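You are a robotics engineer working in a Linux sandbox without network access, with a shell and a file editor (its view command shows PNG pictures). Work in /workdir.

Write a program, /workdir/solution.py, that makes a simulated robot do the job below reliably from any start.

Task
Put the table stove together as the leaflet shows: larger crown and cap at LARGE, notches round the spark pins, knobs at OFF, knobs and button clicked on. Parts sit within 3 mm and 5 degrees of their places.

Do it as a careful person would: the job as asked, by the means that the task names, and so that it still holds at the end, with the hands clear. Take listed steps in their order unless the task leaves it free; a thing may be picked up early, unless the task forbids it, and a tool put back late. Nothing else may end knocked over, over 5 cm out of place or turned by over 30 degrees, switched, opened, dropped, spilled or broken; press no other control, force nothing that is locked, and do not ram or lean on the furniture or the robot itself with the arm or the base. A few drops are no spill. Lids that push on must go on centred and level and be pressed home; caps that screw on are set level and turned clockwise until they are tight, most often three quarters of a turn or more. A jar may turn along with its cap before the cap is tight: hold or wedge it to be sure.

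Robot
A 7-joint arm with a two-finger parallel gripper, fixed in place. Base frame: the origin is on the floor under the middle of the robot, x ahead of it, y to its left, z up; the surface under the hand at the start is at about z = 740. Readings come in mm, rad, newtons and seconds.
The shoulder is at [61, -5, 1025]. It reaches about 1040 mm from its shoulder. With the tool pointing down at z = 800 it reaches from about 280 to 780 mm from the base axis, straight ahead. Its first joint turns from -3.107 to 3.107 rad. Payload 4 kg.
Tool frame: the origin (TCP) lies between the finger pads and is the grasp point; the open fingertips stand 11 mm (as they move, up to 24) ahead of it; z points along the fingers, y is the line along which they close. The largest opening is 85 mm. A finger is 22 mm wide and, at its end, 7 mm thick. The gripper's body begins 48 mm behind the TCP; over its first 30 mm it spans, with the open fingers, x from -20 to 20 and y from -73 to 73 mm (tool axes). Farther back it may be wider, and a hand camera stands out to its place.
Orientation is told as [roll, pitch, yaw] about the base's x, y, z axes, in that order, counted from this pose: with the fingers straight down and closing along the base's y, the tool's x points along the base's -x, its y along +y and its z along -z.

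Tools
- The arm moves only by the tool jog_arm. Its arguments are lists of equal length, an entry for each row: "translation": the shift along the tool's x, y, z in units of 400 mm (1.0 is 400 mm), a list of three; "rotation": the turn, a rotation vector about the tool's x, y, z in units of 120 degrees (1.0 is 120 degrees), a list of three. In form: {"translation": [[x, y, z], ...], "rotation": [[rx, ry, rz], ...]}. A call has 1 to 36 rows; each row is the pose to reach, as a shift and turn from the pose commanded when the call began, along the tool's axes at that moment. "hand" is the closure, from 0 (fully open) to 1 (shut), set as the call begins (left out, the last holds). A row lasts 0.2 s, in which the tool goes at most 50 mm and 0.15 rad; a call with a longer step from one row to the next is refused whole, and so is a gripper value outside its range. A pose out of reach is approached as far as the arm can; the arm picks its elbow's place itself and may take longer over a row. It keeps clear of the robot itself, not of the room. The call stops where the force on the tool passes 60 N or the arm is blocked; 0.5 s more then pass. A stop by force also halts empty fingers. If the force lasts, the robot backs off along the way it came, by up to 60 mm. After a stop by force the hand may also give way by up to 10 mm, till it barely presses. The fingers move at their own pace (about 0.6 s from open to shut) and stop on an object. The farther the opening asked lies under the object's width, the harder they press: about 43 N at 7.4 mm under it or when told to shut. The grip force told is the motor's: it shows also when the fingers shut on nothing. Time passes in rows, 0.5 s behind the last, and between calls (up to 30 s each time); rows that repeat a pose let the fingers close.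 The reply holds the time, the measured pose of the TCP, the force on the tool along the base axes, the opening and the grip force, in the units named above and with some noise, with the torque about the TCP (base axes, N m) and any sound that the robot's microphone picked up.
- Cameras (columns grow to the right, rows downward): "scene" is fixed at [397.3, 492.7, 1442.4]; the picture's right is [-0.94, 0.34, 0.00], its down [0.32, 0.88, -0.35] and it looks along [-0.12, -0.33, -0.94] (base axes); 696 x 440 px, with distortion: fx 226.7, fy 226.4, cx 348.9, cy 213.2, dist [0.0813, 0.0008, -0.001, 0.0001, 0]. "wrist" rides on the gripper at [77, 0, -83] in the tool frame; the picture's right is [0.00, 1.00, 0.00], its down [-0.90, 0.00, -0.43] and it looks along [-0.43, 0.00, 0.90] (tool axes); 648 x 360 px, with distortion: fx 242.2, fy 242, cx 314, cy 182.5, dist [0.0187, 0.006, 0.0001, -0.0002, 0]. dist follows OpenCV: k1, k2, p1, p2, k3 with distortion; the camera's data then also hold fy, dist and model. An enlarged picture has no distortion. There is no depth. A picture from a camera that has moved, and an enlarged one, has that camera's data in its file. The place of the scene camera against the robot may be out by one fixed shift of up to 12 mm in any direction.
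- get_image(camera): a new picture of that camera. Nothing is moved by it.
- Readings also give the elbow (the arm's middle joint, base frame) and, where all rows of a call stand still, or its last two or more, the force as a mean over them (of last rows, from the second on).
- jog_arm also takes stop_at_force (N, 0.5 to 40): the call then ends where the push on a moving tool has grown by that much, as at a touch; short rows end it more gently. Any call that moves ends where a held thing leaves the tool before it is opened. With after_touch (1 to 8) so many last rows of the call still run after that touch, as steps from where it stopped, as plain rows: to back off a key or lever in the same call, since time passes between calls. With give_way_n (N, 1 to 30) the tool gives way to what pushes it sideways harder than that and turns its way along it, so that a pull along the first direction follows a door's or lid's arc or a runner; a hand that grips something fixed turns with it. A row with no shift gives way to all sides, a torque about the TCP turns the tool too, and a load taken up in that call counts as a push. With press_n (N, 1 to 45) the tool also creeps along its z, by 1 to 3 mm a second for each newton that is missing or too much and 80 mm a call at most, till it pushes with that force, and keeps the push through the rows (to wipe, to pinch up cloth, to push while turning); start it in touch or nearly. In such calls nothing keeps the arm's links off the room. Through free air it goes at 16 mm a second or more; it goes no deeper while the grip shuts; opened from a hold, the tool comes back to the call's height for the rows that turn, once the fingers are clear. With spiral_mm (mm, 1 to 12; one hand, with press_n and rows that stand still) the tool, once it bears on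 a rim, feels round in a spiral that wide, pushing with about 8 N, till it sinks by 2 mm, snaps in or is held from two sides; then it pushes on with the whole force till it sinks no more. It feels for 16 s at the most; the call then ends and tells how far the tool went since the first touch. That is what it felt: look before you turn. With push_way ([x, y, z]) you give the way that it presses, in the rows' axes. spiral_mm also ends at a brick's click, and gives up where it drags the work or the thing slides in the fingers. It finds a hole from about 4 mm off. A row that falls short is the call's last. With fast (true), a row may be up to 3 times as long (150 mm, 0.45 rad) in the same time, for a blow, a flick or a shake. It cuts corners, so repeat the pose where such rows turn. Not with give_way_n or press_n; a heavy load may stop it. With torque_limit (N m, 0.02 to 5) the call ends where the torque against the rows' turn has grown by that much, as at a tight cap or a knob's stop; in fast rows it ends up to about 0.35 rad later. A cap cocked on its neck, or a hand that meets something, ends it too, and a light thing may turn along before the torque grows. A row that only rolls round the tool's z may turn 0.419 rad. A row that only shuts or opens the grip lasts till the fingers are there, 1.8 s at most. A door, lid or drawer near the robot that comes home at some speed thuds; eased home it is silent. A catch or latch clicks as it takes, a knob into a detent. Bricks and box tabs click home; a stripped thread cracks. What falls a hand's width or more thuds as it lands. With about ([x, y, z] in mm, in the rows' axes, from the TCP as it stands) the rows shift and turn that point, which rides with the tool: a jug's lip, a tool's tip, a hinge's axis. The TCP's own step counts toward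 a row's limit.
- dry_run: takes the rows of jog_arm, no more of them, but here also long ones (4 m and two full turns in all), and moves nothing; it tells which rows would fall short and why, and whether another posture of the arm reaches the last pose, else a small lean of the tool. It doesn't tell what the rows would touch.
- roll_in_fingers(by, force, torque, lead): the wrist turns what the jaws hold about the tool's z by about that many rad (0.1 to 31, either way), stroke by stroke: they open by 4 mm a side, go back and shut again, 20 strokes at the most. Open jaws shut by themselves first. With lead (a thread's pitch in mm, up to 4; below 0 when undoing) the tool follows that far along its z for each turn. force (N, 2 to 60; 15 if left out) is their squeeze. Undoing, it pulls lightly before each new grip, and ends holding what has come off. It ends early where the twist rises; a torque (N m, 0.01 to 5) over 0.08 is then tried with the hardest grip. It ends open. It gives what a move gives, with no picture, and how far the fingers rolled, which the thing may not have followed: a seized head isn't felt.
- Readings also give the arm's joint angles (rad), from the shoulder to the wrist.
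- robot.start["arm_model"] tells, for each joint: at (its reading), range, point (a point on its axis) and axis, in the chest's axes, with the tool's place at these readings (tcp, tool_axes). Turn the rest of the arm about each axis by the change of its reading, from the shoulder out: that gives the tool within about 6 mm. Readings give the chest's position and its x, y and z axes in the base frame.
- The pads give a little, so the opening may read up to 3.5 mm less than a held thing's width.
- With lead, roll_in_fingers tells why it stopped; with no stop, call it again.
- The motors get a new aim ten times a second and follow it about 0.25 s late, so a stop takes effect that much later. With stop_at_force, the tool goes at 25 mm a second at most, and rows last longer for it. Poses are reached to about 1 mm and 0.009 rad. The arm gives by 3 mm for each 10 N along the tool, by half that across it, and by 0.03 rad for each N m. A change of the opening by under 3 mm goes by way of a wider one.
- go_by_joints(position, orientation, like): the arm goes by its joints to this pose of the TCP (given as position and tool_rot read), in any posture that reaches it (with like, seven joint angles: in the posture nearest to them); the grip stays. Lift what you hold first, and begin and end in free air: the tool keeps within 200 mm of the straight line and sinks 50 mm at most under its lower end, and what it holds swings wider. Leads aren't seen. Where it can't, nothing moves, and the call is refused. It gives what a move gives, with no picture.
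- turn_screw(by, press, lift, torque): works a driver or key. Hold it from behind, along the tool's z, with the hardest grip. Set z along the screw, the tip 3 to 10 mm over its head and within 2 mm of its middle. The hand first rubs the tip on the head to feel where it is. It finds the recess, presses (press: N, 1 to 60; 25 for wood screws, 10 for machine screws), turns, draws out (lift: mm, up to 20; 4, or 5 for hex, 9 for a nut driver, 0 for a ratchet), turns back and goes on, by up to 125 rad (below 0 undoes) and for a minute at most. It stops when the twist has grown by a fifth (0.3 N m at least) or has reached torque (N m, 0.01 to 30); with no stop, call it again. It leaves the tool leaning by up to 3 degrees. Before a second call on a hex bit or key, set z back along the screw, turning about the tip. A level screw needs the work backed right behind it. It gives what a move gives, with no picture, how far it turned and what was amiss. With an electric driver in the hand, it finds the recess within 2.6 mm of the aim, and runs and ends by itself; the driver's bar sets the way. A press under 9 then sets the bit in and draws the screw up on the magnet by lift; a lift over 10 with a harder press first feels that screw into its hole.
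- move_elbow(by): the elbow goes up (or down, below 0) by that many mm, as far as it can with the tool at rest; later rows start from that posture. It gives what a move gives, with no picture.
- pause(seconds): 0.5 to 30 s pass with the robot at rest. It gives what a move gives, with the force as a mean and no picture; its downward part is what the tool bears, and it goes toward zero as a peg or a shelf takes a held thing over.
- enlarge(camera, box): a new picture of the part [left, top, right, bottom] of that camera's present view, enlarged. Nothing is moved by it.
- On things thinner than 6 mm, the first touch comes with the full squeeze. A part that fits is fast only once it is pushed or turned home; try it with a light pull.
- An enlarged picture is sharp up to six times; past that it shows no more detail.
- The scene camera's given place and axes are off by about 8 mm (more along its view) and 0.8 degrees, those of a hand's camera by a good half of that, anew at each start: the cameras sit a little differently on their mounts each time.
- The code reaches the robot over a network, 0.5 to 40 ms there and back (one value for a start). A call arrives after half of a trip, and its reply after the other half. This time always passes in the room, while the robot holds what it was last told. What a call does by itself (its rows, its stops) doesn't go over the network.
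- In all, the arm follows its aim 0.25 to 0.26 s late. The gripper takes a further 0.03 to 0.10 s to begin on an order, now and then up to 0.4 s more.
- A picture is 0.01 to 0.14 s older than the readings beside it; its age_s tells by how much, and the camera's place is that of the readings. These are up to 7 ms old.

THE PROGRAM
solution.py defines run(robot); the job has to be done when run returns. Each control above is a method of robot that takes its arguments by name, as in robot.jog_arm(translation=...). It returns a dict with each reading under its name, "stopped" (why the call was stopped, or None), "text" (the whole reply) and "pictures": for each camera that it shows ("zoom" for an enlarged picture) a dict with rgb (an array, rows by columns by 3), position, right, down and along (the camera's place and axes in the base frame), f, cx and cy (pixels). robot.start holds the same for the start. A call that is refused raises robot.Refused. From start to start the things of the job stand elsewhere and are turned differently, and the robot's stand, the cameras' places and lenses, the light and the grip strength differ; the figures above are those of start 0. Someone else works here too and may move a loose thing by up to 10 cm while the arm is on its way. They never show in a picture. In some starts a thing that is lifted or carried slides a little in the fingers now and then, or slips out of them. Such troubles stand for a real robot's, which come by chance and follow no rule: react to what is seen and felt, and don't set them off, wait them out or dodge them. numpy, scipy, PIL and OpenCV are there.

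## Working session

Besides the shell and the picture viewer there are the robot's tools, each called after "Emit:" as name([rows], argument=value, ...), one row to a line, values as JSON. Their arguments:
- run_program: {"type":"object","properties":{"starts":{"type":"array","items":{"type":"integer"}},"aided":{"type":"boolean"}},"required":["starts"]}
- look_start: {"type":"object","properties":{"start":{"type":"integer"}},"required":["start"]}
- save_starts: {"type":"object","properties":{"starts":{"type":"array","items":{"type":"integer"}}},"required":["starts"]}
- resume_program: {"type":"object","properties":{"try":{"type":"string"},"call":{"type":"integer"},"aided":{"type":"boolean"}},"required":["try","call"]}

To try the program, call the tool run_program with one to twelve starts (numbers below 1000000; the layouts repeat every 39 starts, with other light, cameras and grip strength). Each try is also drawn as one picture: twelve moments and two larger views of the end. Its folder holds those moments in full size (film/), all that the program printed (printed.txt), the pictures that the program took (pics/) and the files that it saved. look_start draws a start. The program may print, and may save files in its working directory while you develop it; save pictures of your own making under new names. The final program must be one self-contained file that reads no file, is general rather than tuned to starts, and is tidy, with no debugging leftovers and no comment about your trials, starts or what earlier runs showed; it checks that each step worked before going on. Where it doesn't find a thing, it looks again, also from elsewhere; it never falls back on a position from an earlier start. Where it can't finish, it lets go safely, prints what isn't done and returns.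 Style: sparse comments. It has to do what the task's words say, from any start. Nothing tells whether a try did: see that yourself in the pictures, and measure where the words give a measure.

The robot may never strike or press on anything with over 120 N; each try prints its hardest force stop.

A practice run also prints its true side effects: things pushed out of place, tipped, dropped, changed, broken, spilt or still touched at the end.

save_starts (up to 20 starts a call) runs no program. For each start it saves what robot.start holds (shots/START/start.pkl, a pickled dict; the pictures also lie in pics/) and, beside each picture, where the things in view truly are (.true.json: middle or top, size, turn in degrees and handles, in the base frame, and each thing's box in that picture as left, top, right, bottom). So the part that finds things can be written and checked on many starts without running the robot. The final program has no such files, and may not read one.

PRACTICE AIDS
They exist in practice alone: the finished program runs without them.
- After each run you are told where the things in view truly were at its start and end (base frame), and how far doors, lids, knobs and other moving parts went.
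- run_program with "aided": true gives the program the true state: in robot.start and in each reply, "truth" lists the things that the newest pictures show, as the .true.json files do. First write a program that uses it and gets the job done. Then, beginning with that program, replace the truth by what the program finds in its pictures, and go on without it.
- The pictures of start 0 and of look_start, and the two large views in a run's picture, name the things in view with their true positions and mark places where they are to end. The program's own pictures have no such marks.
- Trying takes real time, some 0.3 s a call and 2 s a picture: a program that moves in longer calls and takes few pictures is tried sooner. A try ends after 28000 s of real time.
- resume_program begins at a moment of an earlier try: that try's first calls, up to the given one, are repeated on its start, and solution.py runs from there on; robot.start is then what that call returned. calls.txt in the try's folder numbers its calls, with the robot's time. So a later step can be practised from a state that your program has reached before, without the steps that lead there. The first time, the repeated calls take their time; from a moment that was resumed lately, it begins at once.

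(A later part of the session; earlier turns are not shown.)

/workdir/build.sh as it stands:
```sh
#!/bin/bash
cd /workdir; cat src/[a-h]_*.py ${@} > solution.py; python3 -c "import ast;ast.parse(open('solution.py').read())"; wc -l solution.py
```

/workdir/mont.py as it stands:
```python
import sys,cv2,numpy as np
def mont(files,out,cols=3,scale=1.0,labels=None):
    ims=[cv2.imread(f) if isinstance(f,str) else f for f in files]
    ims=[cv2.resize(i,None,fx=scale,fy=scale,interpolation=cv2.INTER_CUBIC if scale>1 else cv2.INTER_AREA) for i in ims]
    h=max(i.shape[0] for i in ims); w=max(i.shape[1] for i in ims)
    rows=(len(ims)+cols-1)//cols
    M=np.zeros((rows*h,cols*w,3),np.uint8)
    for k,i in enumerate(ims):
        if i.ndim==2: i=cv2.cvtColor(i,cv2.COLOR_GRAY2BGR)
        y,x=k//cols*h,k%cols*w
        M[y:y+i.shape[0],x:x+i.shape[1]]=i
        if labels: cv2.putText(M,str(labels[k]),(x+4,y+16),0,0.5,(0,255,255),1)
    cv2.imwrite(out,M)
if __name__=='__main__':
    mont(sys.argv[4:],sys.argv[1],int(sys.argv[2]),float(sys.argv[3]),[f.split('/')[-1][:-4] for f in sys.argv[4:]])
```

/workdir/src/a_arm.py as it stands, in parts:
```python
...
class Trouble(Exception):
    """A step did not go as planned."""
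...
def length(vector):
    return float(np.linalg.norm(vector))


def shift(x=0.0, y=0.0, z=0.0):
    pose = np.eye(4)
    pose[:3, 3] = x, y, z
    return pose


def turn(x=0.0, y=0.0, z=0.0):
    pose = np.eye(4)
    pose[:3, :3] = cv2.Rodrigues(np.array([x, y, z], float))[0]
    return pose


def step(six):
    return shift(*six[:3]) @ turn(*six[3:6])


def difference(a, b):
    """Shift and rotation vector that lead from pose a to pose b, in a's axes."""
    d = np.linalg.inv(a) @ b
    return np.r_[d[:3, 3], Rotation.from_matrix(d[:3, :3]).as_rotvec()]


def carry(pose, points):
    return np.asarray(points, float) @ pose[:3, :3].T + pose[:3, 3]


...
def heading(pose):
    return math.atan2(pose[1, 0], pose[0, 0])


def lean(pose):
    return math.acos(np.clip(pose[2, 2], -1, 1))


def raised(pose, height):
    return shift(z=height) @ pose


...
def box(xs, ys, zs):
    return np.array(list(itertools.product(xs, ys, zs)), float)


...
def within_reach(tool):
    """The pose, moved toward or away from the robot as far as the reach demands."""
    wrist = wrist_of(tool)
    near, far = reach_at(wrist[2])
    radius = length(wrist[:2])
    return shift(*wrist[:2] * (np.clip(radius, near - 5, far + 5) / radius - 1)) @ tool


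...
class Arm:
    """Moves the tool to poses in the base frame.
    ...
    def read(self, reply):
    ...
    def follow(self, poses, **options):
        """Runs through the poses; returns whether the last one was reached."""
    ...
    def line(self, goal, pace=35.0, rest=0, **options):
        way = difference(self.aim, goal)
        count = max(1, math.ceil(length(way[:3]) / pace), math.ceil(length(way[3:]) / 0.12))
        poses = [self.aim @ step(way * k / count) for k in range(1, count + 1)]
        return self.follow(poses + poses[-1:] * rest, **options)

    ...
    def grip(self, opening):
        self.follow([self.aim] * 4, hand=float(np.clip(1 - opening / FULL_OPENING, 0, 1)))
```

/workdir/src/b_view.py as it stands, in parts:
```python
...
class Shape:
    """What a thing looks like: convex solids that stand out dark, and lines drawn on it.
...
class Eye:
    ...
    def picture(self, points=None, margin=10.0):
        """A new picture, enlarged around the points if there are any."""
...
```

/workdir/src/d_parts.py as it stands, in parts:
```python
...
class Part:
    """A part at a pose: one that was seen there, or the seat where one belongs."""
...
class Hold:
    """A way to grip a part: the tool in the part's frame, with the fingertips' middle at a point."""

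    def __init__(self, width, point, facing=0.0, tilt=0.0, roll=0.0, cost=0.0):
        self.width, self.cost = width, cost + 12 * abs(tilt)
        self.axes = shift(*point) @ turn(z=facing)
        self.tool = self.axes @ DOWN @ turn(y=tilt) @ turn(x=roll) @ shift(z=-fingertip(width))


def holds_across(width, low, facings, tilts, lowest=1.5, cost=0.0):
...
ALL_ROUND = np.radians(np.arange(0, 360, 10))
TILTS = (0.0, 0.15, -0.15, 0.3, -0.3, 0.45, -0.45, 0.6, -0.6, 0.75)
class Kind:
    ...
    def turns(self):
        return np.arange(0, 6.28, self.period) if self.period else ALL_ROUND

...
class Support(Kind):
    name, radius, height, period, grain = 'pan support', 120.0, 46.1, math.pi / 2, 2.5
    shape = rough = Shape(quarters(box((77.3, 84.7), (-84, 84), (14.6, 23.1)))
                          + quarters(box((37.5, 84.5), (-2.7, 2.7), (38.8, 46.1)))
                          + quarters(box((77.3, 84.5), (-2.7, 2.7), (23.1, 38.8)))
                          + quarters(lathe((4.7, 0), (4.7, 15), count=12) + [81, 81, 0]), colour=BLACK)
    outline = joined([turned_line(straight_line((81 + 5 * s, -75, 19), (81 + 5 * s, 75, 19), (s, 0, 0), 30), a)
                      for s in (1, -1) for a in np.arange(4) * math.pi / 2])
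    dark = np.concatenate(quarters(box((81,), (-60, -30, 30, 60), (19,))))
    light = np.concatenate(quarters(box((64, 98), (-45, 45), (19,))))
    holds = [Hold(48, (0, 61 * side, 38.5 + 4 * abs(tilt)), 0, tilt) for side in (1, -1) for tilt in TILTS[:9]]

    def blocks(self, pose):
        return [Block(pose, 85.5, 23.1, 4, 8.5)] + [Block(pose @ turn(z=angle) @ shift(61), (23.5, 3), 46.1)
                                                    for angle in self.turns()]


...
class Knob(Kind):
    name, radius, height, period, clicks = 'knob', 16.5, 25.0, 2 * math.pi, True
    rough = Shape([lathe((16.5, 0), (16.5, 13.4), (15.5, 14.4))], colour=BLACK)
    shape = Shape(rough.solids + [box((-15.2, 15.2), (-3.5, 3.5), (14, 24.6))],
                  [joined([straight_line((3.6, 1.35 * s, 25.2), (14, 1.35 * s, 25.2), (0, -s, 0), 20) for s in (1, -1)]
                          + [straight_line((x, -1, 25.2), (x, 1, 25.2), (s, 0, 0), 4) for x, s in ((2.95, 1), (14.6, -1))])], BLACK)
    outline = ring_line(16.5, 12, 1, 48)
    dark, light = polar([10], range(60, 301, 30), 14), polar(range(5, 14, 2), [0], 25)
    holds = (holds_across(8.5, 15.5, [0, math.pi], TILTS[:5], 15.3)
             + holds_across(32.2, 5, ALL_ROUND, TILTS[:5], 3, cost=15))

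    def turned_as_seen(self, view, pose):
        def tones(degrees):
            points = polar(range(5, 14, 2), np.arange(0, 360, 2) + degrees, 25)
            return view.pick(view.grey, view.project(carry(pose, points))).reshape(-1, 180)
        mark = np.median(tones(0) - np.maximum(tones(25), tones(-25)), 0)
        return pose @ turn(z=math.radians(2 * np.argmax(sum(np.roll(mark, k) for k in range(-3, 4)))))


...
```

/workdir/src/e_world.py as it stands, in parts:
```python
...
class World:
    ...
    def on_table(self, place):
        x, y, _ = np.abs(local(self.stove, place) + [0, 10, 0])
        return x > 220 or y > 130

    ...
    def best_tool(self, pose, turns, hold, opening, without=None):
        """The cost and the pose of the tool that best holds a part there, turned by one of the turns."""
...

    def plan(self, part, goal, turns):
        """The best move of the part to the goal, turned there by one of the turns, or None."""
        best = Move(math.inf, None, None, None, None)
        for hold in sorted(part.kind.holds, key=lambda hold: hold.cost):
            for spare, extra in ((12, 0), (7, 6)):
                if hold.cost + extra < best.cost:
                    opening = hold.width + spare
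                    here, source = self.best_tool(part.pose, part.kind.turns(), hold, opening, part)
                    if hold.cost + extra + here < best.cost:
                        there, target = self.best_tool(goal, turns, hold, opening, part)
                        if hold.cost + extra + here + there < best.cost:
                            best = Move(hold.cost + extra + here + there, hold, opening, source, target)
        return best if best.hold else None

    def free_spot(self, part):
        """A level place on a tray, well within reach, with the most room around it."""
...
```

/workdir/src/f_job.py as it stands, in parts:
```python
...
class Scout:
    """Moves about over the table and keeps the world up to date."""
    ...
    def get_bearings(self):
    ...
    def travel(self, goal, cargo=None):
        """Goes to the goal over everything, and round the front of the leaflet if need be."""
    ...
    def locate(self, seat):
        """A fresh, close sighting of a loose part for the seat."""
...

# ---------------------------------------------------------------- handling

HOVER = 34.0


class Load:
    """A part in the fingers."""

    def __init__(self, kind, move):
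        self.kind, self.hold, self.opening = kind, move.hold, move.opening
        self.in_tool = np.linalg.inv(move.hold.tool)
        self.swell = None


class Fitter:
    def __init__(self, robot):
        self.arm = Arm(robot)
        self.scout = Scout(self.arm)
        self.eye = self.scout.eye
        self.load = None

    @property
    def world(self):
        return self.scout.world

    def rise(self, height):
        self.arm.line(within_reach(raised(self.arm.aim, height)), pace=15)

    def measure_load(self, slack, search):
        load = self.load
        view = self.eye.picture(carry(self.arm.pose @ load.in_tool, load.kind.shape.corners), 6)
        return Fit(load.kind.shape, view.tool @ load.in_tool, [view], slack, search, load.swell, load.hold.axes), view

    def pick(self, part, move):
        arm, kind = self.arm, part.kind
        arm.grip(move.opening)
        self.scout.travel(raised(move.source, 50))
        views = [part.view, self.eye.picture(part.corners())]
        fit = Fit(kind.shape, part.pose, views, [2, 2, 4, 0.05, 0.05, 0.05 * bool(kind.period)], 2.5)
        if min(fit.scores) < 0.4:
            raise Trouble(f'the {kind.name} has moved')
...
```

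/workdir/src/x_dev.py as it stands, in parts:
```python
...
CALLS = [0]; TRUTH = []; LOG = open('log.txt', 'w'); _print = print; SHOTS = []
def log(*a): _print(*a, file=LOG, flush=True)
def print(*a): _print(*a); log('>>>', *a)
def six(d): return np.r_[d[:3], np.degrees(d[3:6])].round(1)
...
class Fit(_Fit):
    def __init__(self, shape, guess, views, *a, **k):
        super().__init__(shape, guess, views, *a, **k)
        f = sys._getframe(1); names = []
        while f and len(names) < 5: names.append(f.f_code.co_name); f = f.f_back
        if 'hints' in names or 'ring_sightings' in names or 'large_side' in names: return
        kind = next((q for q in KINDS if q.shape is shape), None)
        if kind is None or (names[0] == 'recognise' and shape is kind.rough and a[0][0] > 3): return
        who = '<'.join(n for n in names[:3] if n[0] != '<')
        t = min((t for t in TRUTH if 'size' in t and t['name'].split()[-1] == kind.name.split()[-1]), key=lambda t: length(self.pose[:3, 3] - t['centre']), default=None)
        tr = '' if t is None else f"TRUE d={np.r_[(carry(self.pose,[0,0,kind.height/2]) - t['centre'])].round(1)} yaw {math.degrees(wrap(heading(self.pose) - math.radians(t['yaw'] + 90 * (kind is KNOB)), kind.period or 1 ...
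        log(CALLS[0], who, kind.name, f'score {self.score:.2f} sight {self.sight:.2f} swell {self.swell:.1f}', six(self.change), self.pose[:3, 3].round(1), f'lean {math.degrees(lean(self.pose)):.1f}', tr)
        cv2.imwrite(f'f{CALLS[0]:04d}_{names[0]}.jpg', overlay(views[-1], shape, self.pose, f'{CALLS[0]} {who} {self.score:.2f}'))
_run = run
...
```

```bash
cd /workdir; ls runs | tail -30; ls runs/*016*/ | head -20; cat dev.py | head -80; cat data.py | head -60; cat t10.py
```

```text
008_start37
008_start6
009_start0
010_start0
011_start0
012_start0
013_start16
013_start22
014_start1
014_start11
014_start16
014_start22
014_start24
014_start37
015_start10
015_start24
015_start25
015_start34
015_start37
015_start6
016_start0
017_start1
017_start2
017_start3
017_start4
018_start3
019_start1
019_start2
019_start3
019_start4
calls.txt
f0020_recognise.jpg
f0021_recognise.jpg
f0022_recognise.jpg
f0023_recognise.jpg
f0024_recognise.jpg
f0025_recognise.jpg
f0026_recognise.jpg
f0033_recognise.jpg
f0034_recognise.jpg
f0035_recognise.jpg
f0036_recognise.jpg
f0039_recognise.jpg
f0040_recognise.jpg
f0042_recognise.jpg
f0045_pick.jpg
f0048_measure_load.jpg
f0050_measure_load.jpg
f0053_measure_load.jpg
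f0060_fill.jpg
import json,pickle,glob,sys,os
def load(*names):
    g=sys._getframe(1).f_globals
    for n in names: exec(compile(open(f'/workdir/src/{n}.py').read(),f'/workdir/src/{n}.py','exec'),g)
import numpy as np, cv2
from mont import mont
np.set_printoptions(precision=2,suppress=True,linewidth=190)
def picfile(f):
    p=json.load(open(f[:-4]+'.json')); p['rgb']=cv2.imread(f)[...,::-1].copy(); return p
def overlay(v,items=(),scale=1,mask=True,crop=None):
    im=v.rgb[...,::-1].copy()
    if mask:
        e=v.clear!=cv2.erode(v.clear,np.ones((2,2))); im[e]=(255,120,0)
    im=cv2.resize(im,None,fx=scale,fy=scale,interpolation=cv2.INTER_CUBIC)
    for k,(sh,pose,*lab) in enumerate(items):
        col=[(0,255,0),(0,0,255),(255,0,255),(255,255,0),(0,255,255)][k%5]
        px=sh.edges(v,pose)[1]
        for u in px: cv2.circle(im,tuple(((u+.5)*scale*16-8).astype(int).tolist()),9,col,-1,cv2.LINE_AA,4)
        if lab and len(px): cv2.putText(im,str(lab[0]),tuple((px.min(0)*scale).astype(int).tolist()),0,0.45,col,1)
    return im
from dev import *
def kind_of(t):
    n=t['name']
    for w,k in (('pan support','support'),('drip','pan'),('large notched','crownL'),('small notched','crownS'),('large flame','capL'),('small flame','capS'),('bezel','bezel'),('pointer','knob'),('button','button')):
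        if w in n: return k
def datasets(pat='runs/01[45]_*/data.pkl'):
    for f in sorted(glob.glob(pat)):
        yield f.split('/')[1],pickle.load(open(f,'rb'))
def true_pose(t):
    k=kind_of(t); a=np.radians(t['yaw']+(90 if k=='knob' else 0)); T=np.eye(4); T[:2,:2]=[[np.cos(a),-np.sin(a)],[np.sin(a),np.cos(a)]]
    T[:3,3]=[*t['centre'][:2],t['foot_top_z'][0]]; return T
def kinds(g): return dict(pan=g['PAN'],support=g['SUPPORT'],crownL=g['CROWNS']['large'],crownS=g['CROWNS']['small'],capL=g['CAPS']['large'],capS=g['CAPS']['small'],bezel=g['BEZEL'],knob=g['KNOB'],button=g['BUTTON'])
from data import *
load('a_arm','b_view','c_stove','d_parts','e_world')
import time
K=kinds(globals())
def layout(s):
    th={}
    for c in ('scene','wrist'):
        for t in json.load(open(f'shots/{s}/pics/000_{c}.true.json'))['things']: th[(t['name'],tuple(t['centre']))]=t
    th=[t for t in th.values() if 'size' in t]
    def P(t,z): return shift(*t['centre'][:2],z)@turn(z=math.radians(t['yaw']))
    st=[t for t in th if t['name']=='table stove'][0]
    w=World(P(st,794.6),-1)
    w.trays=[P(t,740) for t in th if 'tray' in t['name']]
    l=[t for t in th if 'leaflet' in t['name']]
    if l: w.leaflet=P(l[0],740)
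    for t in th:
        if kind_of(t):
            T=true_pose(t); T[2,3]=t['foot_top_z'][1]-K[kind_of(t)].height if t['tilt'] else (743.7 if T[2,3]==744 else T[2,3])
            w.loose.append(Part(K[kind_of(t)],T))
    return w
if __name__=='__main__':
  for s in range(int(sys.argv[1]),39,2):
    w=layout(s); out=[]; t0=time.time()
    for seat in w.seats:
        c=[p for p in w.loose if p.kind is seat.kind]
        if not c: out.append('MISSING'); continue
        p=min(c,key=lambda p:p.apart(seat.pose))
        m=w.plan(p,seat.pose,seat.kind.turns()); txt=''
        if m is None or m.cost>90:
            spot=w.free_spot(p); m1=w.plan(p,spot,ALL_ROUND) if spot is not None else None
            txt=f'{m.cost:.0f}' if m else ''
            if m1 is None: txt+='NONE'
            else:
                txt+=f'R{m1.cost:.0f}/{spin_and_tilt(m1.source)[1][1]:.1f}>'; p.pose=m1.target@np.linalg.inv(m1.hold.tool); m=w.plan(p,seat.pose,seat.kind.turns())
        if m:
            t=spin_and_tilt(m.source)[1][1]
            txt+=f'{m.cost:.0f}'+(f'/{t:.1f}' if abs(t)>0.05 else '')+('n' if m.opening-m.hold.width<10 else '')+('b' if m.hold.width==32.2 else '')
        out.append(txt); w.loose.remove(p); w.filled.append(seat)
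    print(s,' '.join(o.ljust(8) for o in out),f'{time.time()-t0:.0f}s')
```

View /workdir/start0/pics/000_scene.png

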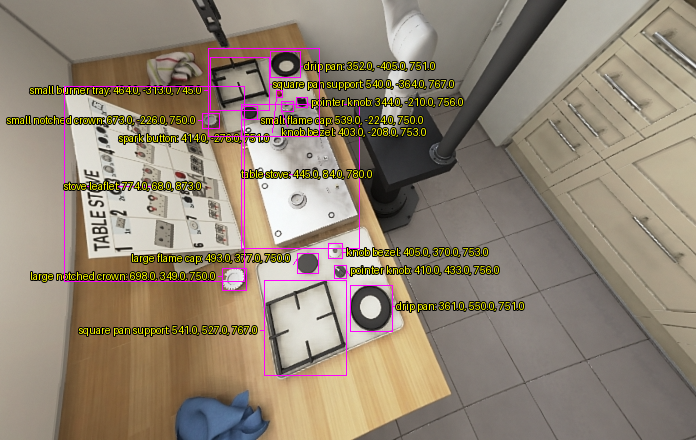

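```bash
cd /workdir; grep -n "knob " runs/016_start0/log.txt | grep -v bezel | cut -c1-230 | tail -22; ls runs/016_start0/pics | tail -44 | head -30
```

```text
12:22 recognise<examine<scan knob score 0.83 sight 1.00 swell -0.1 [ 0.1 -0.  -0.1 -0.1 -0.6 -1.7] [ 342.2 -208.9  742.2] lean 0.2 TRUE d=[-1.8  1.1 -1.3] yaw -0 tilt 0
22:35 recognise<examine<scan knob score 0.92 sight 1.00 swell 0.1 [ 0.2  0.  -0.4  0.1 -0.6 -0.4] [409.2 433.8 743.5] lean 0.4 TRUE d=[-0.8  0.8 -0. ] yaw -0 tilt 0
231:231 recognise<examine<locate knob score 1.00 sight 1.00 swell 0.1 [-0.1 -0.  -0.2 -0.2  0.3  0.1] [409.4 433.7 743. ] lean 0.1 TRUE d=[-0.6  0.7 -0.5] yaw -0 tilt 0
234:234 pick<fill<work knob score 0.93 sight 1.00 swell 0.3 [ 0.  -0.1 -0.6 -0.2 -0.1 -0.4] [409.3 433.6 742.4] lean 0.3 TRUE d=[-0.6  0.7 -1.1] yaw -1 tilt 0
237:237 measure_load<pick<fill knob score 0.76 sight 0.68 swell 0.1 [1.1 0.  0.5 0.  0.1 0.2] [409.2 433.8 742.8] lean 0.2 TRUE d=[-0.8  0.8 -0.7] yaw -1 tilt 0
239:239 measure_load<pick<fill knob score 0.90 sight 0.56 swell -0.1 [ 0.7  0.5 -0.7  0.  -0.2 -0.2] [409.4 434.4 741.9] lean 0.2 TRUE d=[-0.7  1.4 -1.6] yaw 0 tilt 0
242:242 measure_load<check_load<put knob score 0.93 sight 0.51 swell -0.1 [-0.6 -0.1 -0.8 -0.1 -1.4  0.1] [335.8 191.8 832.2] lean 1.3 TRUE d=[-1.5  0.8 -2.3] yaw 0 tilt 0
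245:>>> down knob [ 0.18 -0.22 -1.82  0.   -0.01  0.  ] None [ 0.9 -0.4  1.1]
252:249 fill<work<run knob score 0.62 sight 1.00 swell -0.0 [-0.1  0.2  0.1 -0.   0.2  0.1] [335.8 192.4 799.4] lean 0.2 TRUE d=[-1.1  0.5 -1.1] yaw -0 tilt 0
254:251 recognise<examine<locate knob score 0.98 sight 1.00 swell 0.1 [ 0.  -0.   0.1 -0.  -0.1  0.1] [ 343.2 -209.5  742.9] lean 0.2 TRUE d=[-0.8  0.5 -0.6] yaw -0 tilt 0
258:255 pick<fill<work knob score 0.89 sight 1.00 swell -0.0 [-0.1  0.   0.3 -0.   0.2 -0. ] [ 343.2 -209.5  743.2] lean 0.2 TRUE d=[-0.8  0.5 -0.3] yaw -0 tilt 0
261:258 measure_load<pick<fill knob score 0.70 sight 0.72 swell 0.2 [-0.1 -0.1 -0.3  0.1  0.2 -0.1] [ 343.8 -209.9  742.8] lean 0.2 TRUE d=[-0.3  0.1 -0.7] yaw -0 tilt 0
263:260 measure_load<pick<fill knob score 0.90 sight 0.54 swell 0.0 [-1.2 -0.5 -1.5  0.1 -0.4 -0.4] [ 344.4 -209.2  741.9] lean 0.4 TRUE d=[ 0.4 -0.3 -2.6] yaw -1 tilt 0
267:264 measure_load<check_load<put knob score 0.96 sight 0.54 swell 0.0 [-0.3  0.  -0.2  0.2 -1.5 -0.1] [335.9 -27.8 833.5] lean 1.2 TRUE d=[-2.3  0.2 -3. ] yaw -0 tilt 1
270:>>> down knob [-0.1  -0.51 -1.58  0.   -0.01 -0.  ] stopped in row 11: the force on the tool changed by as much as was asked; the commanded pose now lies on the row's line, as far along as the tool got [-2.8 -0.9 -0.4]
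277:271 fill<work<run knob score 0.66 sight 1.00 swell 0.0 [-0.1  0.   0.5 -0.   0.2  0.3] [338.9 -27.7 799.9] lean 0.2 TRUE d=[-1.1  0.3 -0.6] yaw 0 tilt 0
252_zoom.json
252_zoom.png
254_zoom.json
254_zoom.png
257_zoom.json
257_zoom.png
262_zoom.json
262_zoom.png
265_zoom.json
265_zoom.png
268_zoom.json
268_zoom.png
271_zoom.json
271_zoom.png
273_zoom.json
273_zoom.png
276_zoom.json
276_zoom.png
284_zoom.json
284_zoom.png
286_zoom.json
286_zoom.png
291_zoom.json
291_zoom.png
294_zoom.json
294_zoom.png
296_zoom.json
296_zoom.png
300_zoom.json
300_zoom.png
```

```bash
cd /workdir/runs/016_start0; python3 ../../mont.py /workdir/v/m1.png 3 1.0 f0234_pick.jpg f0237_measure_load.jpg f0239_measure_load.jpg f0242_measure_load.jpg f0260_measure_load.jpg f0249_fill.jpg; head -5 calls.txt; grep -n enlarge calls.txt | tail -20
```

```text
1 0.0 s get_image
2 7.9 s go_by_joints
3 7.9 s get_image
4 9.6 s jog_arm
5 9.6 s get_image
224:224 308.4 s enlarge
229:229 315.1 s enlarge
231:231 319.4 s enlarge
234:234 325.4 s enlarge
237:237 328.8 s enlarge
239:239 330.5 s enlarge
242:242 334.6 s enlarge
249:249 345.1 s enlarge
251:251 348.4 s enlarge
255:255 356.2 s enlarge
258:258 359.5 s enlarge
260:260 361.2 s enlarge
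264:264 370.4 s enlarge
271:271 382.1 s enlarge
273:273 384.5 s enlarge
276:276 387.7 s enlarge
279:279 390.9 s enlarge
281:281 392.4 s enlarge
284:284 397.1 s enlarge
291:291 407.8 s enlarge
```

View /workdir/v/m1.png

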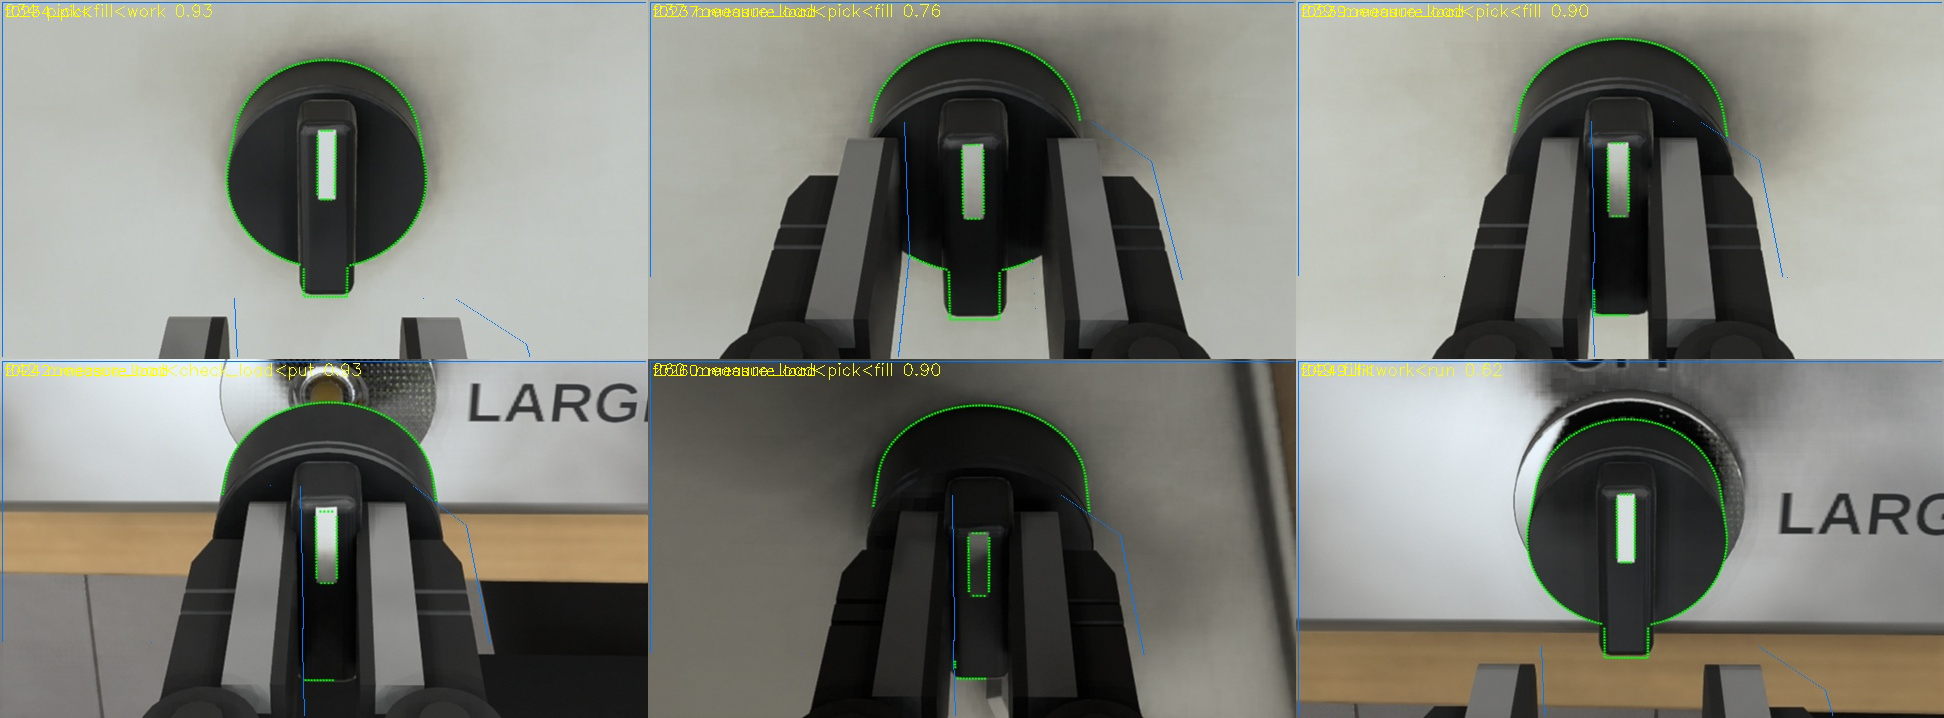

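```bash
cd /workdir; cp -r src old/src_ctx5 2>/dev/null; python3 - <<'E'
import re
p='src/d_parts.py'; s=open(p).read()
s=s.replace('''    """A way to grip a part: the tool in the part's frame, with the fingertips' middle at a point."""

    def __init__(self, width, point, facing=0.0, tilt=0.0, roll=0.0, cost=0.0):
        self.width, self.cost = width, cost + 12 * abs(tilt)
''','''    """A way to grip a part: the tool in the part's frame, with the fingertips' middle at a point.

    Where the fingers cannot follow the part into its seat, they let go of it that short of it.
    """

    def __init__(self, width, point, facing=0.0, tilt=0.0, roll=0.0, cost=0.0, short=0.0):
        self.width, self.cost, self.short = width, cost + 12 * abs(tilt), short
''')
s=s.replace('''    holds = [Hold(48, (0, 61 * side, 38.5 + 4 * abs(tilt)), 0, tilt) for side in (1, -1) for tilt in TILTS[:9]]
''','''    holds = [Hold(48, (0, 61 * side, 31.5), 0, tilt, cost=20 * abs(tilt), short=5 + 9 * abs(tilt))
             for side in (1, -1) for tilt in TILTS[:9]]
''')
s=s.replace("name, radius, height, period, grain = 'pan support', 120.0, 46.1, math.pi / 2, 2.5","name, radius, height, period, grain, sway = 'pan support', 120.0, 46.1, math.pi / 2, 2.5, 0.03")
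s=s.replace('''    shape = Shape(rough.solids + [box((-15.2, 15.2), (-3.5, 3.5), (14, 24.6))],
''','''    FIN = np.r_[box((-15.1, 15.1), (-3, 3), (14, 23.2)), box((-14, 14), (-4.2, 4.2), (14, 23.5)),
                box((-13.7, 13.7), (-3, 3), (25,))]
    shape = Shape(rough.solids + [FIN],
''')
open(p,'w').write(s)
p='src/e_world.py'; s=open(p).read()
s=s.replace('''    def plan(self, part, goal, turns):
        """The best move of the part to the goal, turned there by one of the turns, or None."""
''','''    def plan(self, part, goal, turns):
        """The best move of the part to the goal, turned there by one of the turns, or None."""
''')
s=s.replace('''                        there, target = self.best_tool(goal, turns, hold, opening, part)
''','''                        release = goal if self.on_table(goal[:3, 3]) else raised(goal, hold.short)
                        there, target = self.best_tool(release, turns, hold, opening, part)
''')
open(p,'w').write(s)
E
(python3 t10.py 0 > v/p0.txt &  python3 t10.py 1 > v/p1.txt; wait); sort -n v/p0.txt v/p1.txt | awk '{print $1,$8,$9}' | tr '\n' ';'
```

```text
0 12 12;1 12 12;2 12 12;3 12 12;4 13 12;5 12 12;6 28/0.3 12;7 12 12;8 12 12;9 29/0.3 13;10 13 12;11 12 12;12 12 12;13 29/0.3 12;14 12 12;15 20/0.2 12;16 12 12;17 12 12;18 13 12;19 12 12;20 12 12;21 13 12;22 29/0.3 12;23 12 12;24 37/0.5 12;25 12 12;26 20/0.2 12;27 28/0.3 12;28 12 12;29 12 12;30 12 12;31 28/0.3 13;32 29/0.3 12;33 20/0.2 12;34 12 13;35 29/0.3 12;36 29/0.3 12;37 12 12;38 12 12;
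```

```bash
cd /workdir; python3 - <<'E'
p='src/f_job.py'; s=open(p).read()
i=s.index('# ---------------------------------------------------------------- handling')
open(p,'w').write(s[:i].rstrip()+'\n')
open('src/g_fit.py','w').write('''

# ---------------------------------------------------------------- handling

HOVER = 34.0


class Load:
    """A part in the fingers."""

    def __init__(self, kind, move, in_tool):
        self.kind, self.hold, self.opening, self.in_tool = kind, move.hold, move.opening, in_tool
        self.seen, self.swell = in_tool, None

    def corners(self):
        return carry(self.in_tool, self.kind.shape.corners)

    def tool_at(self, pose):
        return pose @ np.linalg.inv(self.in_tool)


class Fitter:
    """Takes the parts one by one and seats them."""

    def __init__(self, robot):
        self.arm = Arm(robot)
        self.scout = Scout(self.arm)
        self.eye = self.scout.eye
        self.load = None

    @property
    def world(self):
        return self.scout.world

    def rise(self, height):
        self.arm.line(within_reach(raised(self.arm.aim, height)), pace=15)

    def push(self, force, rows=8, **options):
        arm = self.arm
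        arm.follow([arm.aim] * rows, press_n=force, push_way=(-arm.aim[2, :3]).tolist(), **options)

    def view_load(self):
        return self.eye.picture(carry(self.arm.pose, self.load.corners()), 6)

    def fit_load(self, view, guess, slack, search):
        load = self.load
        fit = Fit(load.kind.shape, view.tool @ guess, [view], slack, search, load.swell, load.hold.axes)
        fit.in_tool = np.linalg.inv(view.tool) @ fit.pose
        return fit

    def slide_fit(self, view, guess):
        kind = self.load.kind
        return self.fit_load(view, guess, [3, 0.3, 3, kind.sway, 0.08, 0.02 * bool(kind.period)], 4)

    def pick(self, part, move):
        arm, kind = self.arm, part.kind
        spin = 0.05 * bool(kind.period)
        arm.grip(move.opening)
        self.scout.travel(raised(move.source, 50))
        views = [part.view, self.eye.picture(part.corners())]
        fit = Fit(kind.shape, part.pose, views, [2, 2, 4, 0.05, 0.05, spin], 2.5)
        if min(fit.scores) < 0.4:
            raise Trouble(f'the {kind.name} has moved')
        grasp = np.linalg.inv(part.pose) @ move.source
        part.pose = fit.pose if lean(fit.pose) > 1.3 / kind.radius else shift(*fit.pose[:3, 3]) @ turn(z=heading(fit.pose))
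        tool = part.pose @ grasp
        arm.line(raised(tool, 45), rest=1)
        arm.line(tool, pace=5, stop_at_force=4)
        if arm.pose[2, 3] > tool[2, 3] + 2.5:
            raise Trouble(f'something is in the way at the {kind.name}')
        self.load = load = Load(kind, move, np.linalg.inv(arm.pose) @ part.pose)
        arm.grip(0)
        if abs(arm.opening - move.hold.width) > 2.5:
            raise Trouble(f'the {kind.name} is not between the fingers')
        view = self.view_load()
        fit = self.fit_load(view, np.linalg.inv(arm.pose) @ part.pose, [0.5, 2, 0.3, kind.sway, 0.01, spin], 3)
        load.in_tool, load.swell = fit.in_tool, fit.swell
        load.seen = self.slide_fit(view, fit.in_tool).in_tool
        self.world.loose.remove(part)

    def has_slid(self):
        """Measures the load anew, against how it looked before."""
        load = self.load
        if self.arm.opening < load.hold.width - 3:
            raise Trouble(f'the {load.kind.name} slipped out of the fingers')
        fit = self.slide_fit(self.view_load(), load.seen)
        change = difference(load.seen, fit.in_tool)
        log('slide', load.kind.name, six(change), self.arm.opening)
        if length(change[:3]) < 1.0 and length(change[3:]) < 0.025:
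            return False
        load.in_tool, load.seen = load.in_tool @ step(change), fit.in_tool
        return True

    def bring(self, goal):
        """Carries the load to the goal and lowers it till it touches; returns the tool's due pose."""
        arm, load = self.arm, self.load
        self.rise(30)
        self.scout.travel(raised(load.tool_at(goal), HOVER), load.corners())
        self.has_slid()
        tool = load.tool_at(goal)
        arm.line(raised(tool, HOVER - 4), rest=1)
        arm.line(raised(tool, 0 if load.hold.short else -2.5), pace=3, stop_at_force=6)
        log('down', load.kind.name, six(difference(goal, arm.pose @ load.in_tool)), bool(arm.stopped), arm.force)
        return tool

    def work_home(self, tool):
        """Presses and rubs the load into its seat."""
        arm, load = self.arm, self.load

        def proud():
            log('proud', six(difference(tool, arm.pose)), arm.force, arm.sounds)
            return arm.pose[2, 3] - tool[2, 3]

        pressed = False
        if 1.5 < proud() < 4:
            self.push(8)
            pressed = True
        if proud() > 2.2:
            self.push(12, 4, spiral_mm=3)
            pressed = True
        if load.kind.clicks:
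            self.push(22)
            pressed = True
        if pressed:
            self.push(3)
        return proud() < 3

    def let_go(self):
        if self.load:
            self.arm.grip(self.load.opening)
            self.load = None
        self.rise(45)

    def fill(self, seat):
        world = self.world
        part = self.scout.locate(seat)
        move = world.plan(part, seat.pose, seat.kind.turns())
        if move is None or move.cost > 45:
            spot = world.free_spot(part)
            relay = None if spot is None else world.plan(part, spot, ALL_ROUND)
            if relay and (move is None or relay.cost + 25 < move.cost):
                self.pick(part, relay)
                goal = relay.target @ np.linalg.inv(relay.hold.tool)
                self.bring(goal)
                self.let_go()
                world.loose.append(Part(part.kind, goal))
                return
        if move is None:
            raise Trouble(f'the {part.kind.name} is out of reach')
        self.pick(part, move)
        goal = move.target @ np.linalg.inv(move.hold.tool)
        self.arm.sounds.clear()
        home = self.work_home(self.bring(goal))
        self.let_go()
        view = self.eye.picture(seat.corners())
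        fit = Fit(seat.kind.shape, raised(goal, -move.hold.short), [view], [1.5, 1.5, 2, 0.03, 0.03, 0.1 * bool(seat.kind.period)], 3)
        world.filled.append(seat)

    def work(self):
        self.scout.get_bearings()
        for seat in self.world.seats:
            for _ in range(3):
                try:
                    self.fill(seat)
                except Trouble as trouble:
                    print(trouble)
                    self.let_go()
                if seat in self.world.filled:
                    break
            else:
                return


def run(robot):
    Fitter(robot).work()
''')
p='src/x_dev.py'; s=open(p).read()
s=s.replace("""who = '<'.join(n for n in names[:3] if n[0] != '<')""","""who = '<'.join([n for n in names if n[0] != '<' and n != 'fit_load'][:2])""")
s=s.replace("""f'f{CALLS[0]:04d}_{names[0]}.jpg'""","""f'f{CALLS[0]:04d}_{who.split("<")[0]}.jpg'""")
open(p,'w').write(s)
E
./build.sh src/x_dev.py
```

```text
1344 solution.py
```

Emit:
run_program(starts=[1,2,3,4,6,22], aided=true)

```text
start 1: the program ran to its end; ended at 558 s after 378 calls; force stops 0; side effects: none; picture: runs/020_start1/film.png
truly, at the start (base frame, mm): table stove middle [478.0, 81.0, 780.0], turned -90.0 degrees; drip pan middle [361.0, 550.0, 751.0], turned -90.0 degrees; large notched crown middle [620.0, 362.0, 754.0], turned -165.0 degrees; large flame cap middle [493.0, 377.0, 750.0], turned -90.0 degrees; square pan support middle [541.0, 527.0, 767.0], turned -90.0 degrees; knob bezel middle [405.0, 370.0, 753.0], turned -90.0 degrees; drip pan middle [349.0, -394.0, 751.0], turned -150.0 degrees; small notched crown middle [668.0, -224.0, 750.0], turned 8.0 degrees; small flame cap middle [490.0, -194.0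, 750.0], turned 142.0 degrees; square pan support middle [553.0, -443.0, 766.0], turned -178.0 degrees; knob bezel middle [405.0, -210.0, 753.0], turned -90.0 degrees; pointer knob middle [333.0, 415.0, 756.0], turned 65.0 degrees; pointer knob middle [324.0, -207.0, 756.0], turned 19.0 degrees; spark button middle [311.0, -278.0, 751.0], turned -164.0 degrees; small burner tray middle [465.0, -315.0, 745.0], turned -90.0 degrees
truly, at the end (base frame, mm): table stove middle [478.0, 81.0, 780.0], turned -90.0 degrees; drip pan middle [497.0, 192.0, 802.0], turned -93.0 degrees; large notched crown middle [497.0, 192.0, 813.0], turned -179.0 degrees; large flame cap middle [498.0, 193.0, 825.0], turned -69.0 degrees; square pan support middle [499.0, 191.0, 818.0], turned -90.0 degrees; knob bezel middle [370.0, 191.0, 797.0], turned -62.0 degrees; drip pan middle [498.0, -28.0, 802.0], turned -120.0 degrees; small notched crown middle [499.0, -28.0, 813.0], turned -178.0 degrees; small flame cap middle [500.0, -28.0, 825.0], turned 143.0 degrees; square pan support middle [498.0, -28.0, 818.0], turned -180.0 degrees; knob bezel middle [372.0, -29.0, 797.0], turned -100.0 degrees; pointer knob middle [370.0, 191.0, 813.0], turned -89.0 degrees; pointer knob middle [371.0, -29.0, 813.0], turned -90.0 degrees; spark button middle [371.0, 81.0, 805.0], turned -154.0 degrees; stove leaflet middle [736.0, 99.0, 873.0], turned -89.0 degrees; large burner tray middle [465.0, 475.0, 745.0], turned -90.0 degrees
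no small cap was found
no small cap was found
the knob bezel is not between the fingers

start 2: the program ran to its end; ended at 440 s after 297 calls; force stops 0; side effects: none; picture: runs/020_start2/film.png
truly, at the start (base frame, mm): table stove middle [460.0, 30.0, 780.0], turned -90.0 degrees; drip pan middle [373.0, 509.0, 751.0], turned -178.0 degrees; large notched crown middle [585.0, 327.0, 754.0], turned 145.0 degrees; large flame cap middle [493.0, 327.0, 750.0], turned -90.0 degrees; square pan support middle [541.0, 477.0, 767.0], turned -90.0 degrees; knob bezel middle [405.0, 320.0, 753.0], turned -90.0 degrees; drip pan middle [361.0, -440.0, 751.0], turned -90.0 degrees; small notched crown middle [590.0, -236.0, 754.0], turned 28.0 degrees; small flame cap middle [493.0, -267.0, 750.0], turned -90.0 degrees; square pan support middle [541.0, -417.0, 767.0], turned -90.0 degrees; knob bezel middle [405.0, -260.0, 753.0], turned -90.0 degrees; pointer knob middle [346.0, 383.0, 756.0], turned 61.0 degrees; pointer knob middle [328.0, -276.0, 756.0], turned -50.0 degrees; spark button middle [412.0, -348.0, 751.0], turned 157.0 degrees; small burner tray middle [465.0, -365.0, 745.0], turned -90.0 degrees
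truly, at the end (base frame, mm): table stove middle [460.0, 30.0, 780.0], turned -90.0 degrees; drip pan middle [481.0, 141.0, 802.0], turned -127.0 degrees; large notched crown middle [480.0, 140.0, 813.0], turned -179.0 degrees; large flame cap middle [481.0, 140.0, 825.0], turned -70.0 degrees; square pan support middle [481.0, 140.0, 818.0], turned -90.0 degrees; knob bezel middle [352.0, 140.0, 797.0], turned -60.0 degrees; drip pan middle [480.0, -80.0, 802.0], turned -70.0 degrees; small notched crown middle [481.0, -80.0, 813.0], turned -180.0 degrees; small flame cap middle [482.0, -81.0, 825.0], turned -100.0 degrees; square pan support middle [480.0, -80.0, 818.0], turned -90.0 degrees; knob bezel middle [353.0, -79.0, 797.0], turned -110.0 degrees; pointer knob middle [353.0, 140.0, 813.0], turned -90.0 degrees; pointer knob middle [353.0, -80.0, 813.0], turned -90.0 degrees; spark button middle [353.0, 30.0, 805.0], turned 163.0 degrees; small burner tray middle [465.0, -365.0, 745.0], turned -90.0 degrees; large burner tray middle [465.0, 425.0, 745.0], turned -90.0 degrees
the small crown has moved
the small crown has moved

start 3: the program ran to its end; ended at 488 s after 343 calls; force stops 0; side effects: none; picture: runs/020_start3/film.png
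truly, at the start (base frame, mm): table stove middle [460.0, -21.0, 780.0], turned -91.0 degrees; drip pan middle [361.0, 450.0, 751.0], turned -90.0 degrees; large notched crown middle [722.0, 277.0, 750.0], turned -146.0 degrees; large flame cap middle [477.0, 258.0, 750.0], turned -164.0 degrees; square pan support middle [552.0, 507.0, 766.0], turned -103.0 degrees; knob bezel middle [405.0, 270.0, 753.0], turned -90.0 degrees; drip pan middle [361.0, -490.0, 751.0], turned -90.0 degrees; small notched crown middle [577.0, -289.0, 754.0], turned 10.0 degrees; small flame cap middle [493.0, -317.0, 750.0], turned -90.0 degrees; square pan support middle [541.0, -515.0, 766.0], turned -74.0 degrees; knob bezel middle [405.0, -310.0, 753.0], turned -90.0 degrees; pointer knob middle [420.0, 330.0, 756.0], turned -120.0 degrees; pointer knob middle [342.0, -321.0, 756.0], turned -116.0 degrees; spark button middle [418.0, -354.0, 751.0], turned 156.0 degrees; stove leaflet middle [779.0, -116.0, 873.0], turned -88.0 degrees; large burner tray middle [465.0, 375.0, 745.0], turned -90.0 degrees
truly, at the end (base frame, mm): table stove middle [460.0, -21.0, 780.0], turned -91.0 degrees; drip pan middle [484.0, 89.0, 802.0], turned -50.0 degrees; large notched crown middle [484.0, 89.0, 813.0], turned 179.0 degrees; large flame cap middle [484.0, 89.0, 825.0], turned -154.0 degrees; square pan support middle [484.0, 89.0, 818.0], turned 178.0 degrees; knob bezel middle [355.0, 92.0, 797.0], turned -70.0 degrees; drip pan middle [477.0, -132.0, 802.0], turned -79.0 degrees; small notched crown middle [478.0, -132.0, 813.0], turned 179.0 degrees; small flame cap middle [477.0, -131.0, 825.0], turned -113.0 degrees; square pan support middle [477.0, -132.0, 818.0], turned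 -91.0 degrees; knob bezel middle [350.0, -128.0, 797.0], turned -112.0 degrees; pointer knob middle [351.0, -128.0, 813.0], turned -91.0 degrees; spark button middle [353.0, -18.0, 805.0], turned 147.0 degrees; large burner tray middle [465.0, 375.0, 745.0], turned -90.0 degrees; small burner tray middle [465.0, -415.0, 745.0], turned -90.0 degrees; stove leaflet middle [779.0, -116.0, 873.0], turned -88.0 degrees
the drip pan is not between the fingers
the drip pan has moved
the large crown has moved
the arm was stopped on its way: stopped in row 7: the held thing left the tool; the commanded pose is now the measured one
the small crown has moved
the large cap has moved

start 4: the program ran to its end; ended at 447 s after 307 calls; force stops 0; side effects: none; picture: runs/020_start4/film.png
truly, at the start (base frame, mm): table stove middle [410.0, 80.0, 780.0], turned -90.0 degrees; drip pan middle [304.0, 475.0, 751.0], turned 91.0 degrees; large notched crown middle [636.0, 385.0, 750.0], turned 154.0 degrees; large flame cap middle [443.0, 377.0, 750.0], turned -90.0 degrees; square pan support middle [491.0, 527.0, 767.0], turned -90.0 degrees; knob bezel middle [355.0, 370.0, 753.0], turned -90.0 degrees; drip pan middle [311.0, -390.0, 751.0], turned -90.0 degrees; small notched crown middle [626.0, -177.0, 750.0], turned -34.0 degrees; small flame cap middle [447.0, -194.0, 750.0], turned 138.0 degrees; square pan support middle [491.0, -367.0, 767.0], turned -90.0 degrees; knob bezel middle [355.0, -210.0, 753.0], turned -90.0 degrees; pointer knob middle [293.0, 378.0, 756.0], turned -67.0 degrees; pointer knob middle [299.0, -219.0, 756.0], turned 118.0 degrees; spark button middle [380.0, -297.0, 751.0], turned -137.0 degrees
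truly, at the end (base frame, mm): table stove middle [410.0, 80.0, 780.0], turned -90.0 degrees; drip pan middle [429.0, 190.0, 802.0], turned 140.0 degrees; large notched crown middle [430.0, 190.0, 813.0], turned 180.0 degrees; large flame cap middle [429.0, 189.0, 825.0], turned -60.0 degrees; square pan support middle [431.0, 190.0, 818.0], turned -90.0 degrees; knob bezel middle [302.0, 190.0, 797.0], turned -49.0 degrees; drip pan middle [430.0, -30.0, 802.0], turned -131.0 degrees; small notched crown middle [430.0, -29.0, 813.0], turned -180.0 degrees; small flame cap middle [430.0, -30.0, 825.0], turned 139.0 degrees; square pan support middle [430.0, -29.0, 818.0], turned -90.0 degrees; knob bezel middle [302.0, -30.0, 797.0], turned -101.0 degrees; pointer knob middle [303.0, -30.0, 813.0], turned -90.0 degrees; pointer knob middle [303.0, 190.0, 813.0], turned -90.0 degrees; spark button middle [303.0, 80.0, 805.0], turned -113.0 degrees; small burner tray middle [415.0, -315.0, 745.0], turned -90.0 degrees; large burner tray middle [415.0, 475.0, 745.0], turned -90.0 degrees
the knob has moved

start 6: the program ran to its end; ended at 431 s after 311 calls; force stops 0; side effects: none; picture: runs/020_start6/film.png
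truly, at the start (base frame, mm): table stove middle [410.0, 382.0, 780.0], turned -45.0 degrees; drip pan middle [8.0, 644.0, 751.0], turned -45.0 degrees; large notched crown middle [350.0, 766.0, 750.0], turned 15.0 degrees; large flame cap middle [172.0, 643.0, 750.0], turned -155.0 degrees; square pan support middle [99.0, 821.0, 766.0], turned -34.0 degrees; knob bezel middle [166.0, 548.0, 753.0], turned -45.0 degrees; drip pan middle [672.0, -21.0, 751.0], turned -45.0 degrees; small notched crown middle [771.0, 335.0, 750.0], turned -44.0 degrees; small flame cap middle [680.0, 242.0, 750.0], turned 124.0 degrees; square pan support middle [783.0, 123.0, 767.0], turned -45.0 degrees; knob bezel middle [576.0, 138.0, 753.0], turned -45.0 degrees; pointer knob middle [76.0, 530.0, 756.0], turned -133.0 degrees; pointer knob middle [528.0, 90.0, 756.0], turned -15.0 degrees; spark button middle [569.0, 51.0, 751.0], turned 84.0 degrees
truly, at the end (base frame, mm): table stove middle [410.0, 382.0, 780.0], turned -45.0 degrees; drip pan middle [346.0, 474.0, 802.0], turned -10.0 degrees; large flame cap middle [347.0, 474.0, 825.0], turned -100.0 degrees; square pan support middle [347.0, 474.0, 818.0], turned -45.0 degrees; knob bezel middle [257.0, 383.0, 797.0], turned 20.0 degrees; drip pan middle [502.0, 318.0, 802.0], turned 7.0 degrees; small notched crown middle [502.0, 319.0, 813.0], turned -135.0 degrees; small flame cap middle [503.0, 319.0, 825.0], turned 159.0 degrees; square pan support middle [502.0, 319.0, 818.0], turned -45.0 degrees; knob bezel middle [412.0, 228.0, 797.0], turned -9.0 degrees; pointer knob middle [257.0, 384.0, 813.0], turned -45.0 degrees; pointer knob middle [412.0, 228.0, 813.0], turned -44.0 degrees; spark button middle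 [335.0, 306.0, 806.0], turned 138.0 degrees; large burner tray middle [133.0, 663.0, 745.0], turned -45.0 degrees; small burner tray middle [693.0, 106.0, 745.0], turned -45.0 degrees; stove leaflet middle [650.0, 621.0, 873.0], turned -48.0 degrees
the drip pan has moved
the drip pan is not between the fingers
the knob bezel is not between the fingers

start 22: the program ran to its end; ended at 537 s after 370 calls; force stops 0; side effects: none; picture: runs/020_start22/film.png
truly, at the start (base frame, mm): table stove middle [297.0, 484.0, 780.0], turned -46.0 degrees; drip pan middle [-134.0, 715.0, 751.0], turned -45.0 degrees; large notched crown middle [242.0, 821.0, 750.0], turned 39.0 degrees; large flame cap middle [82.0, 686.0, 750.0], turned -45.0 degrees; square pan support middle [10.0, 826.0, 767.0], turned -45.0 degrees; knob bezel middle [25.0, 619.0, 753.0], turned -45.0 degrees; drip pan middle [546.0, 65.0, 751.0], turned 86.0 degrees; small notched crown middle [560.0, 355.0, 754.0], turned 162.0 degrees; small flame cap middle [502.0, 266.0, 750.0], turned -45.0 degrees; square pan support middle [702.0, 304.0, 766.0], turned 133.0 degrees; knob bezel middle [435.0, 209.0, 753.0], turned -45.0 degrees; pointer knob middle [-23.0, 668.0, 756.0], turned 5.0 degrees; pointer knob middle [347.0, 101.0, 752.0], turned 45.0 degrees; spark button middle [472.0, 158.0, 751.0], turned -12.0 degrees; small burner tray middle [552.0, 177.0, 745.0], turned -45.0 degrees
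truly, at the end (base frame, mm): table stove middle [297.0, 484.0, 780.0], turned -46.0 degrees; drip pan middle [234.0, 576.0, 802.0], turned 8.0 degrees; large notched crown middle [235.0, 577.0, 813.0], turned -136.0 degrees; large flame cap middle [236.0, 577.0, 825.0], turned 29.0 degrees; square pan support middle [234.0, 577.0, 818.0], turned -45.0 degrees; knob bezel middle [143.0, 487.0, 797.0], turned 29.0 degrees; drip pan middle [388.0, 419.0, 802.0], turned 108.0 degrees; small flame cap middle [389.0, 420.0, 825.0], turned 9.0 degrees; square pan support middle [388.0, 420.0, 818.0], turned 134.0 degrees; knob bezel middle [297.0, 330.0, 797.0], turned 10.0 degrees; pointer knob middle [144.0, 487.0, 813.0], turned -45.0 degrees; pointer knob middle [347.0, 101.0, 752.0], turned 45.0 degrees; spark button middle [472.0, 158.0, 751.0], turned -12.0 degrees; large burner tray middle [-7.0, 735.0, 745.0], turned -45.0 degrees; blue napkin middle [78.0, 1075.0, 762.0]
no knob was found
no knob was found
no knob was found
```

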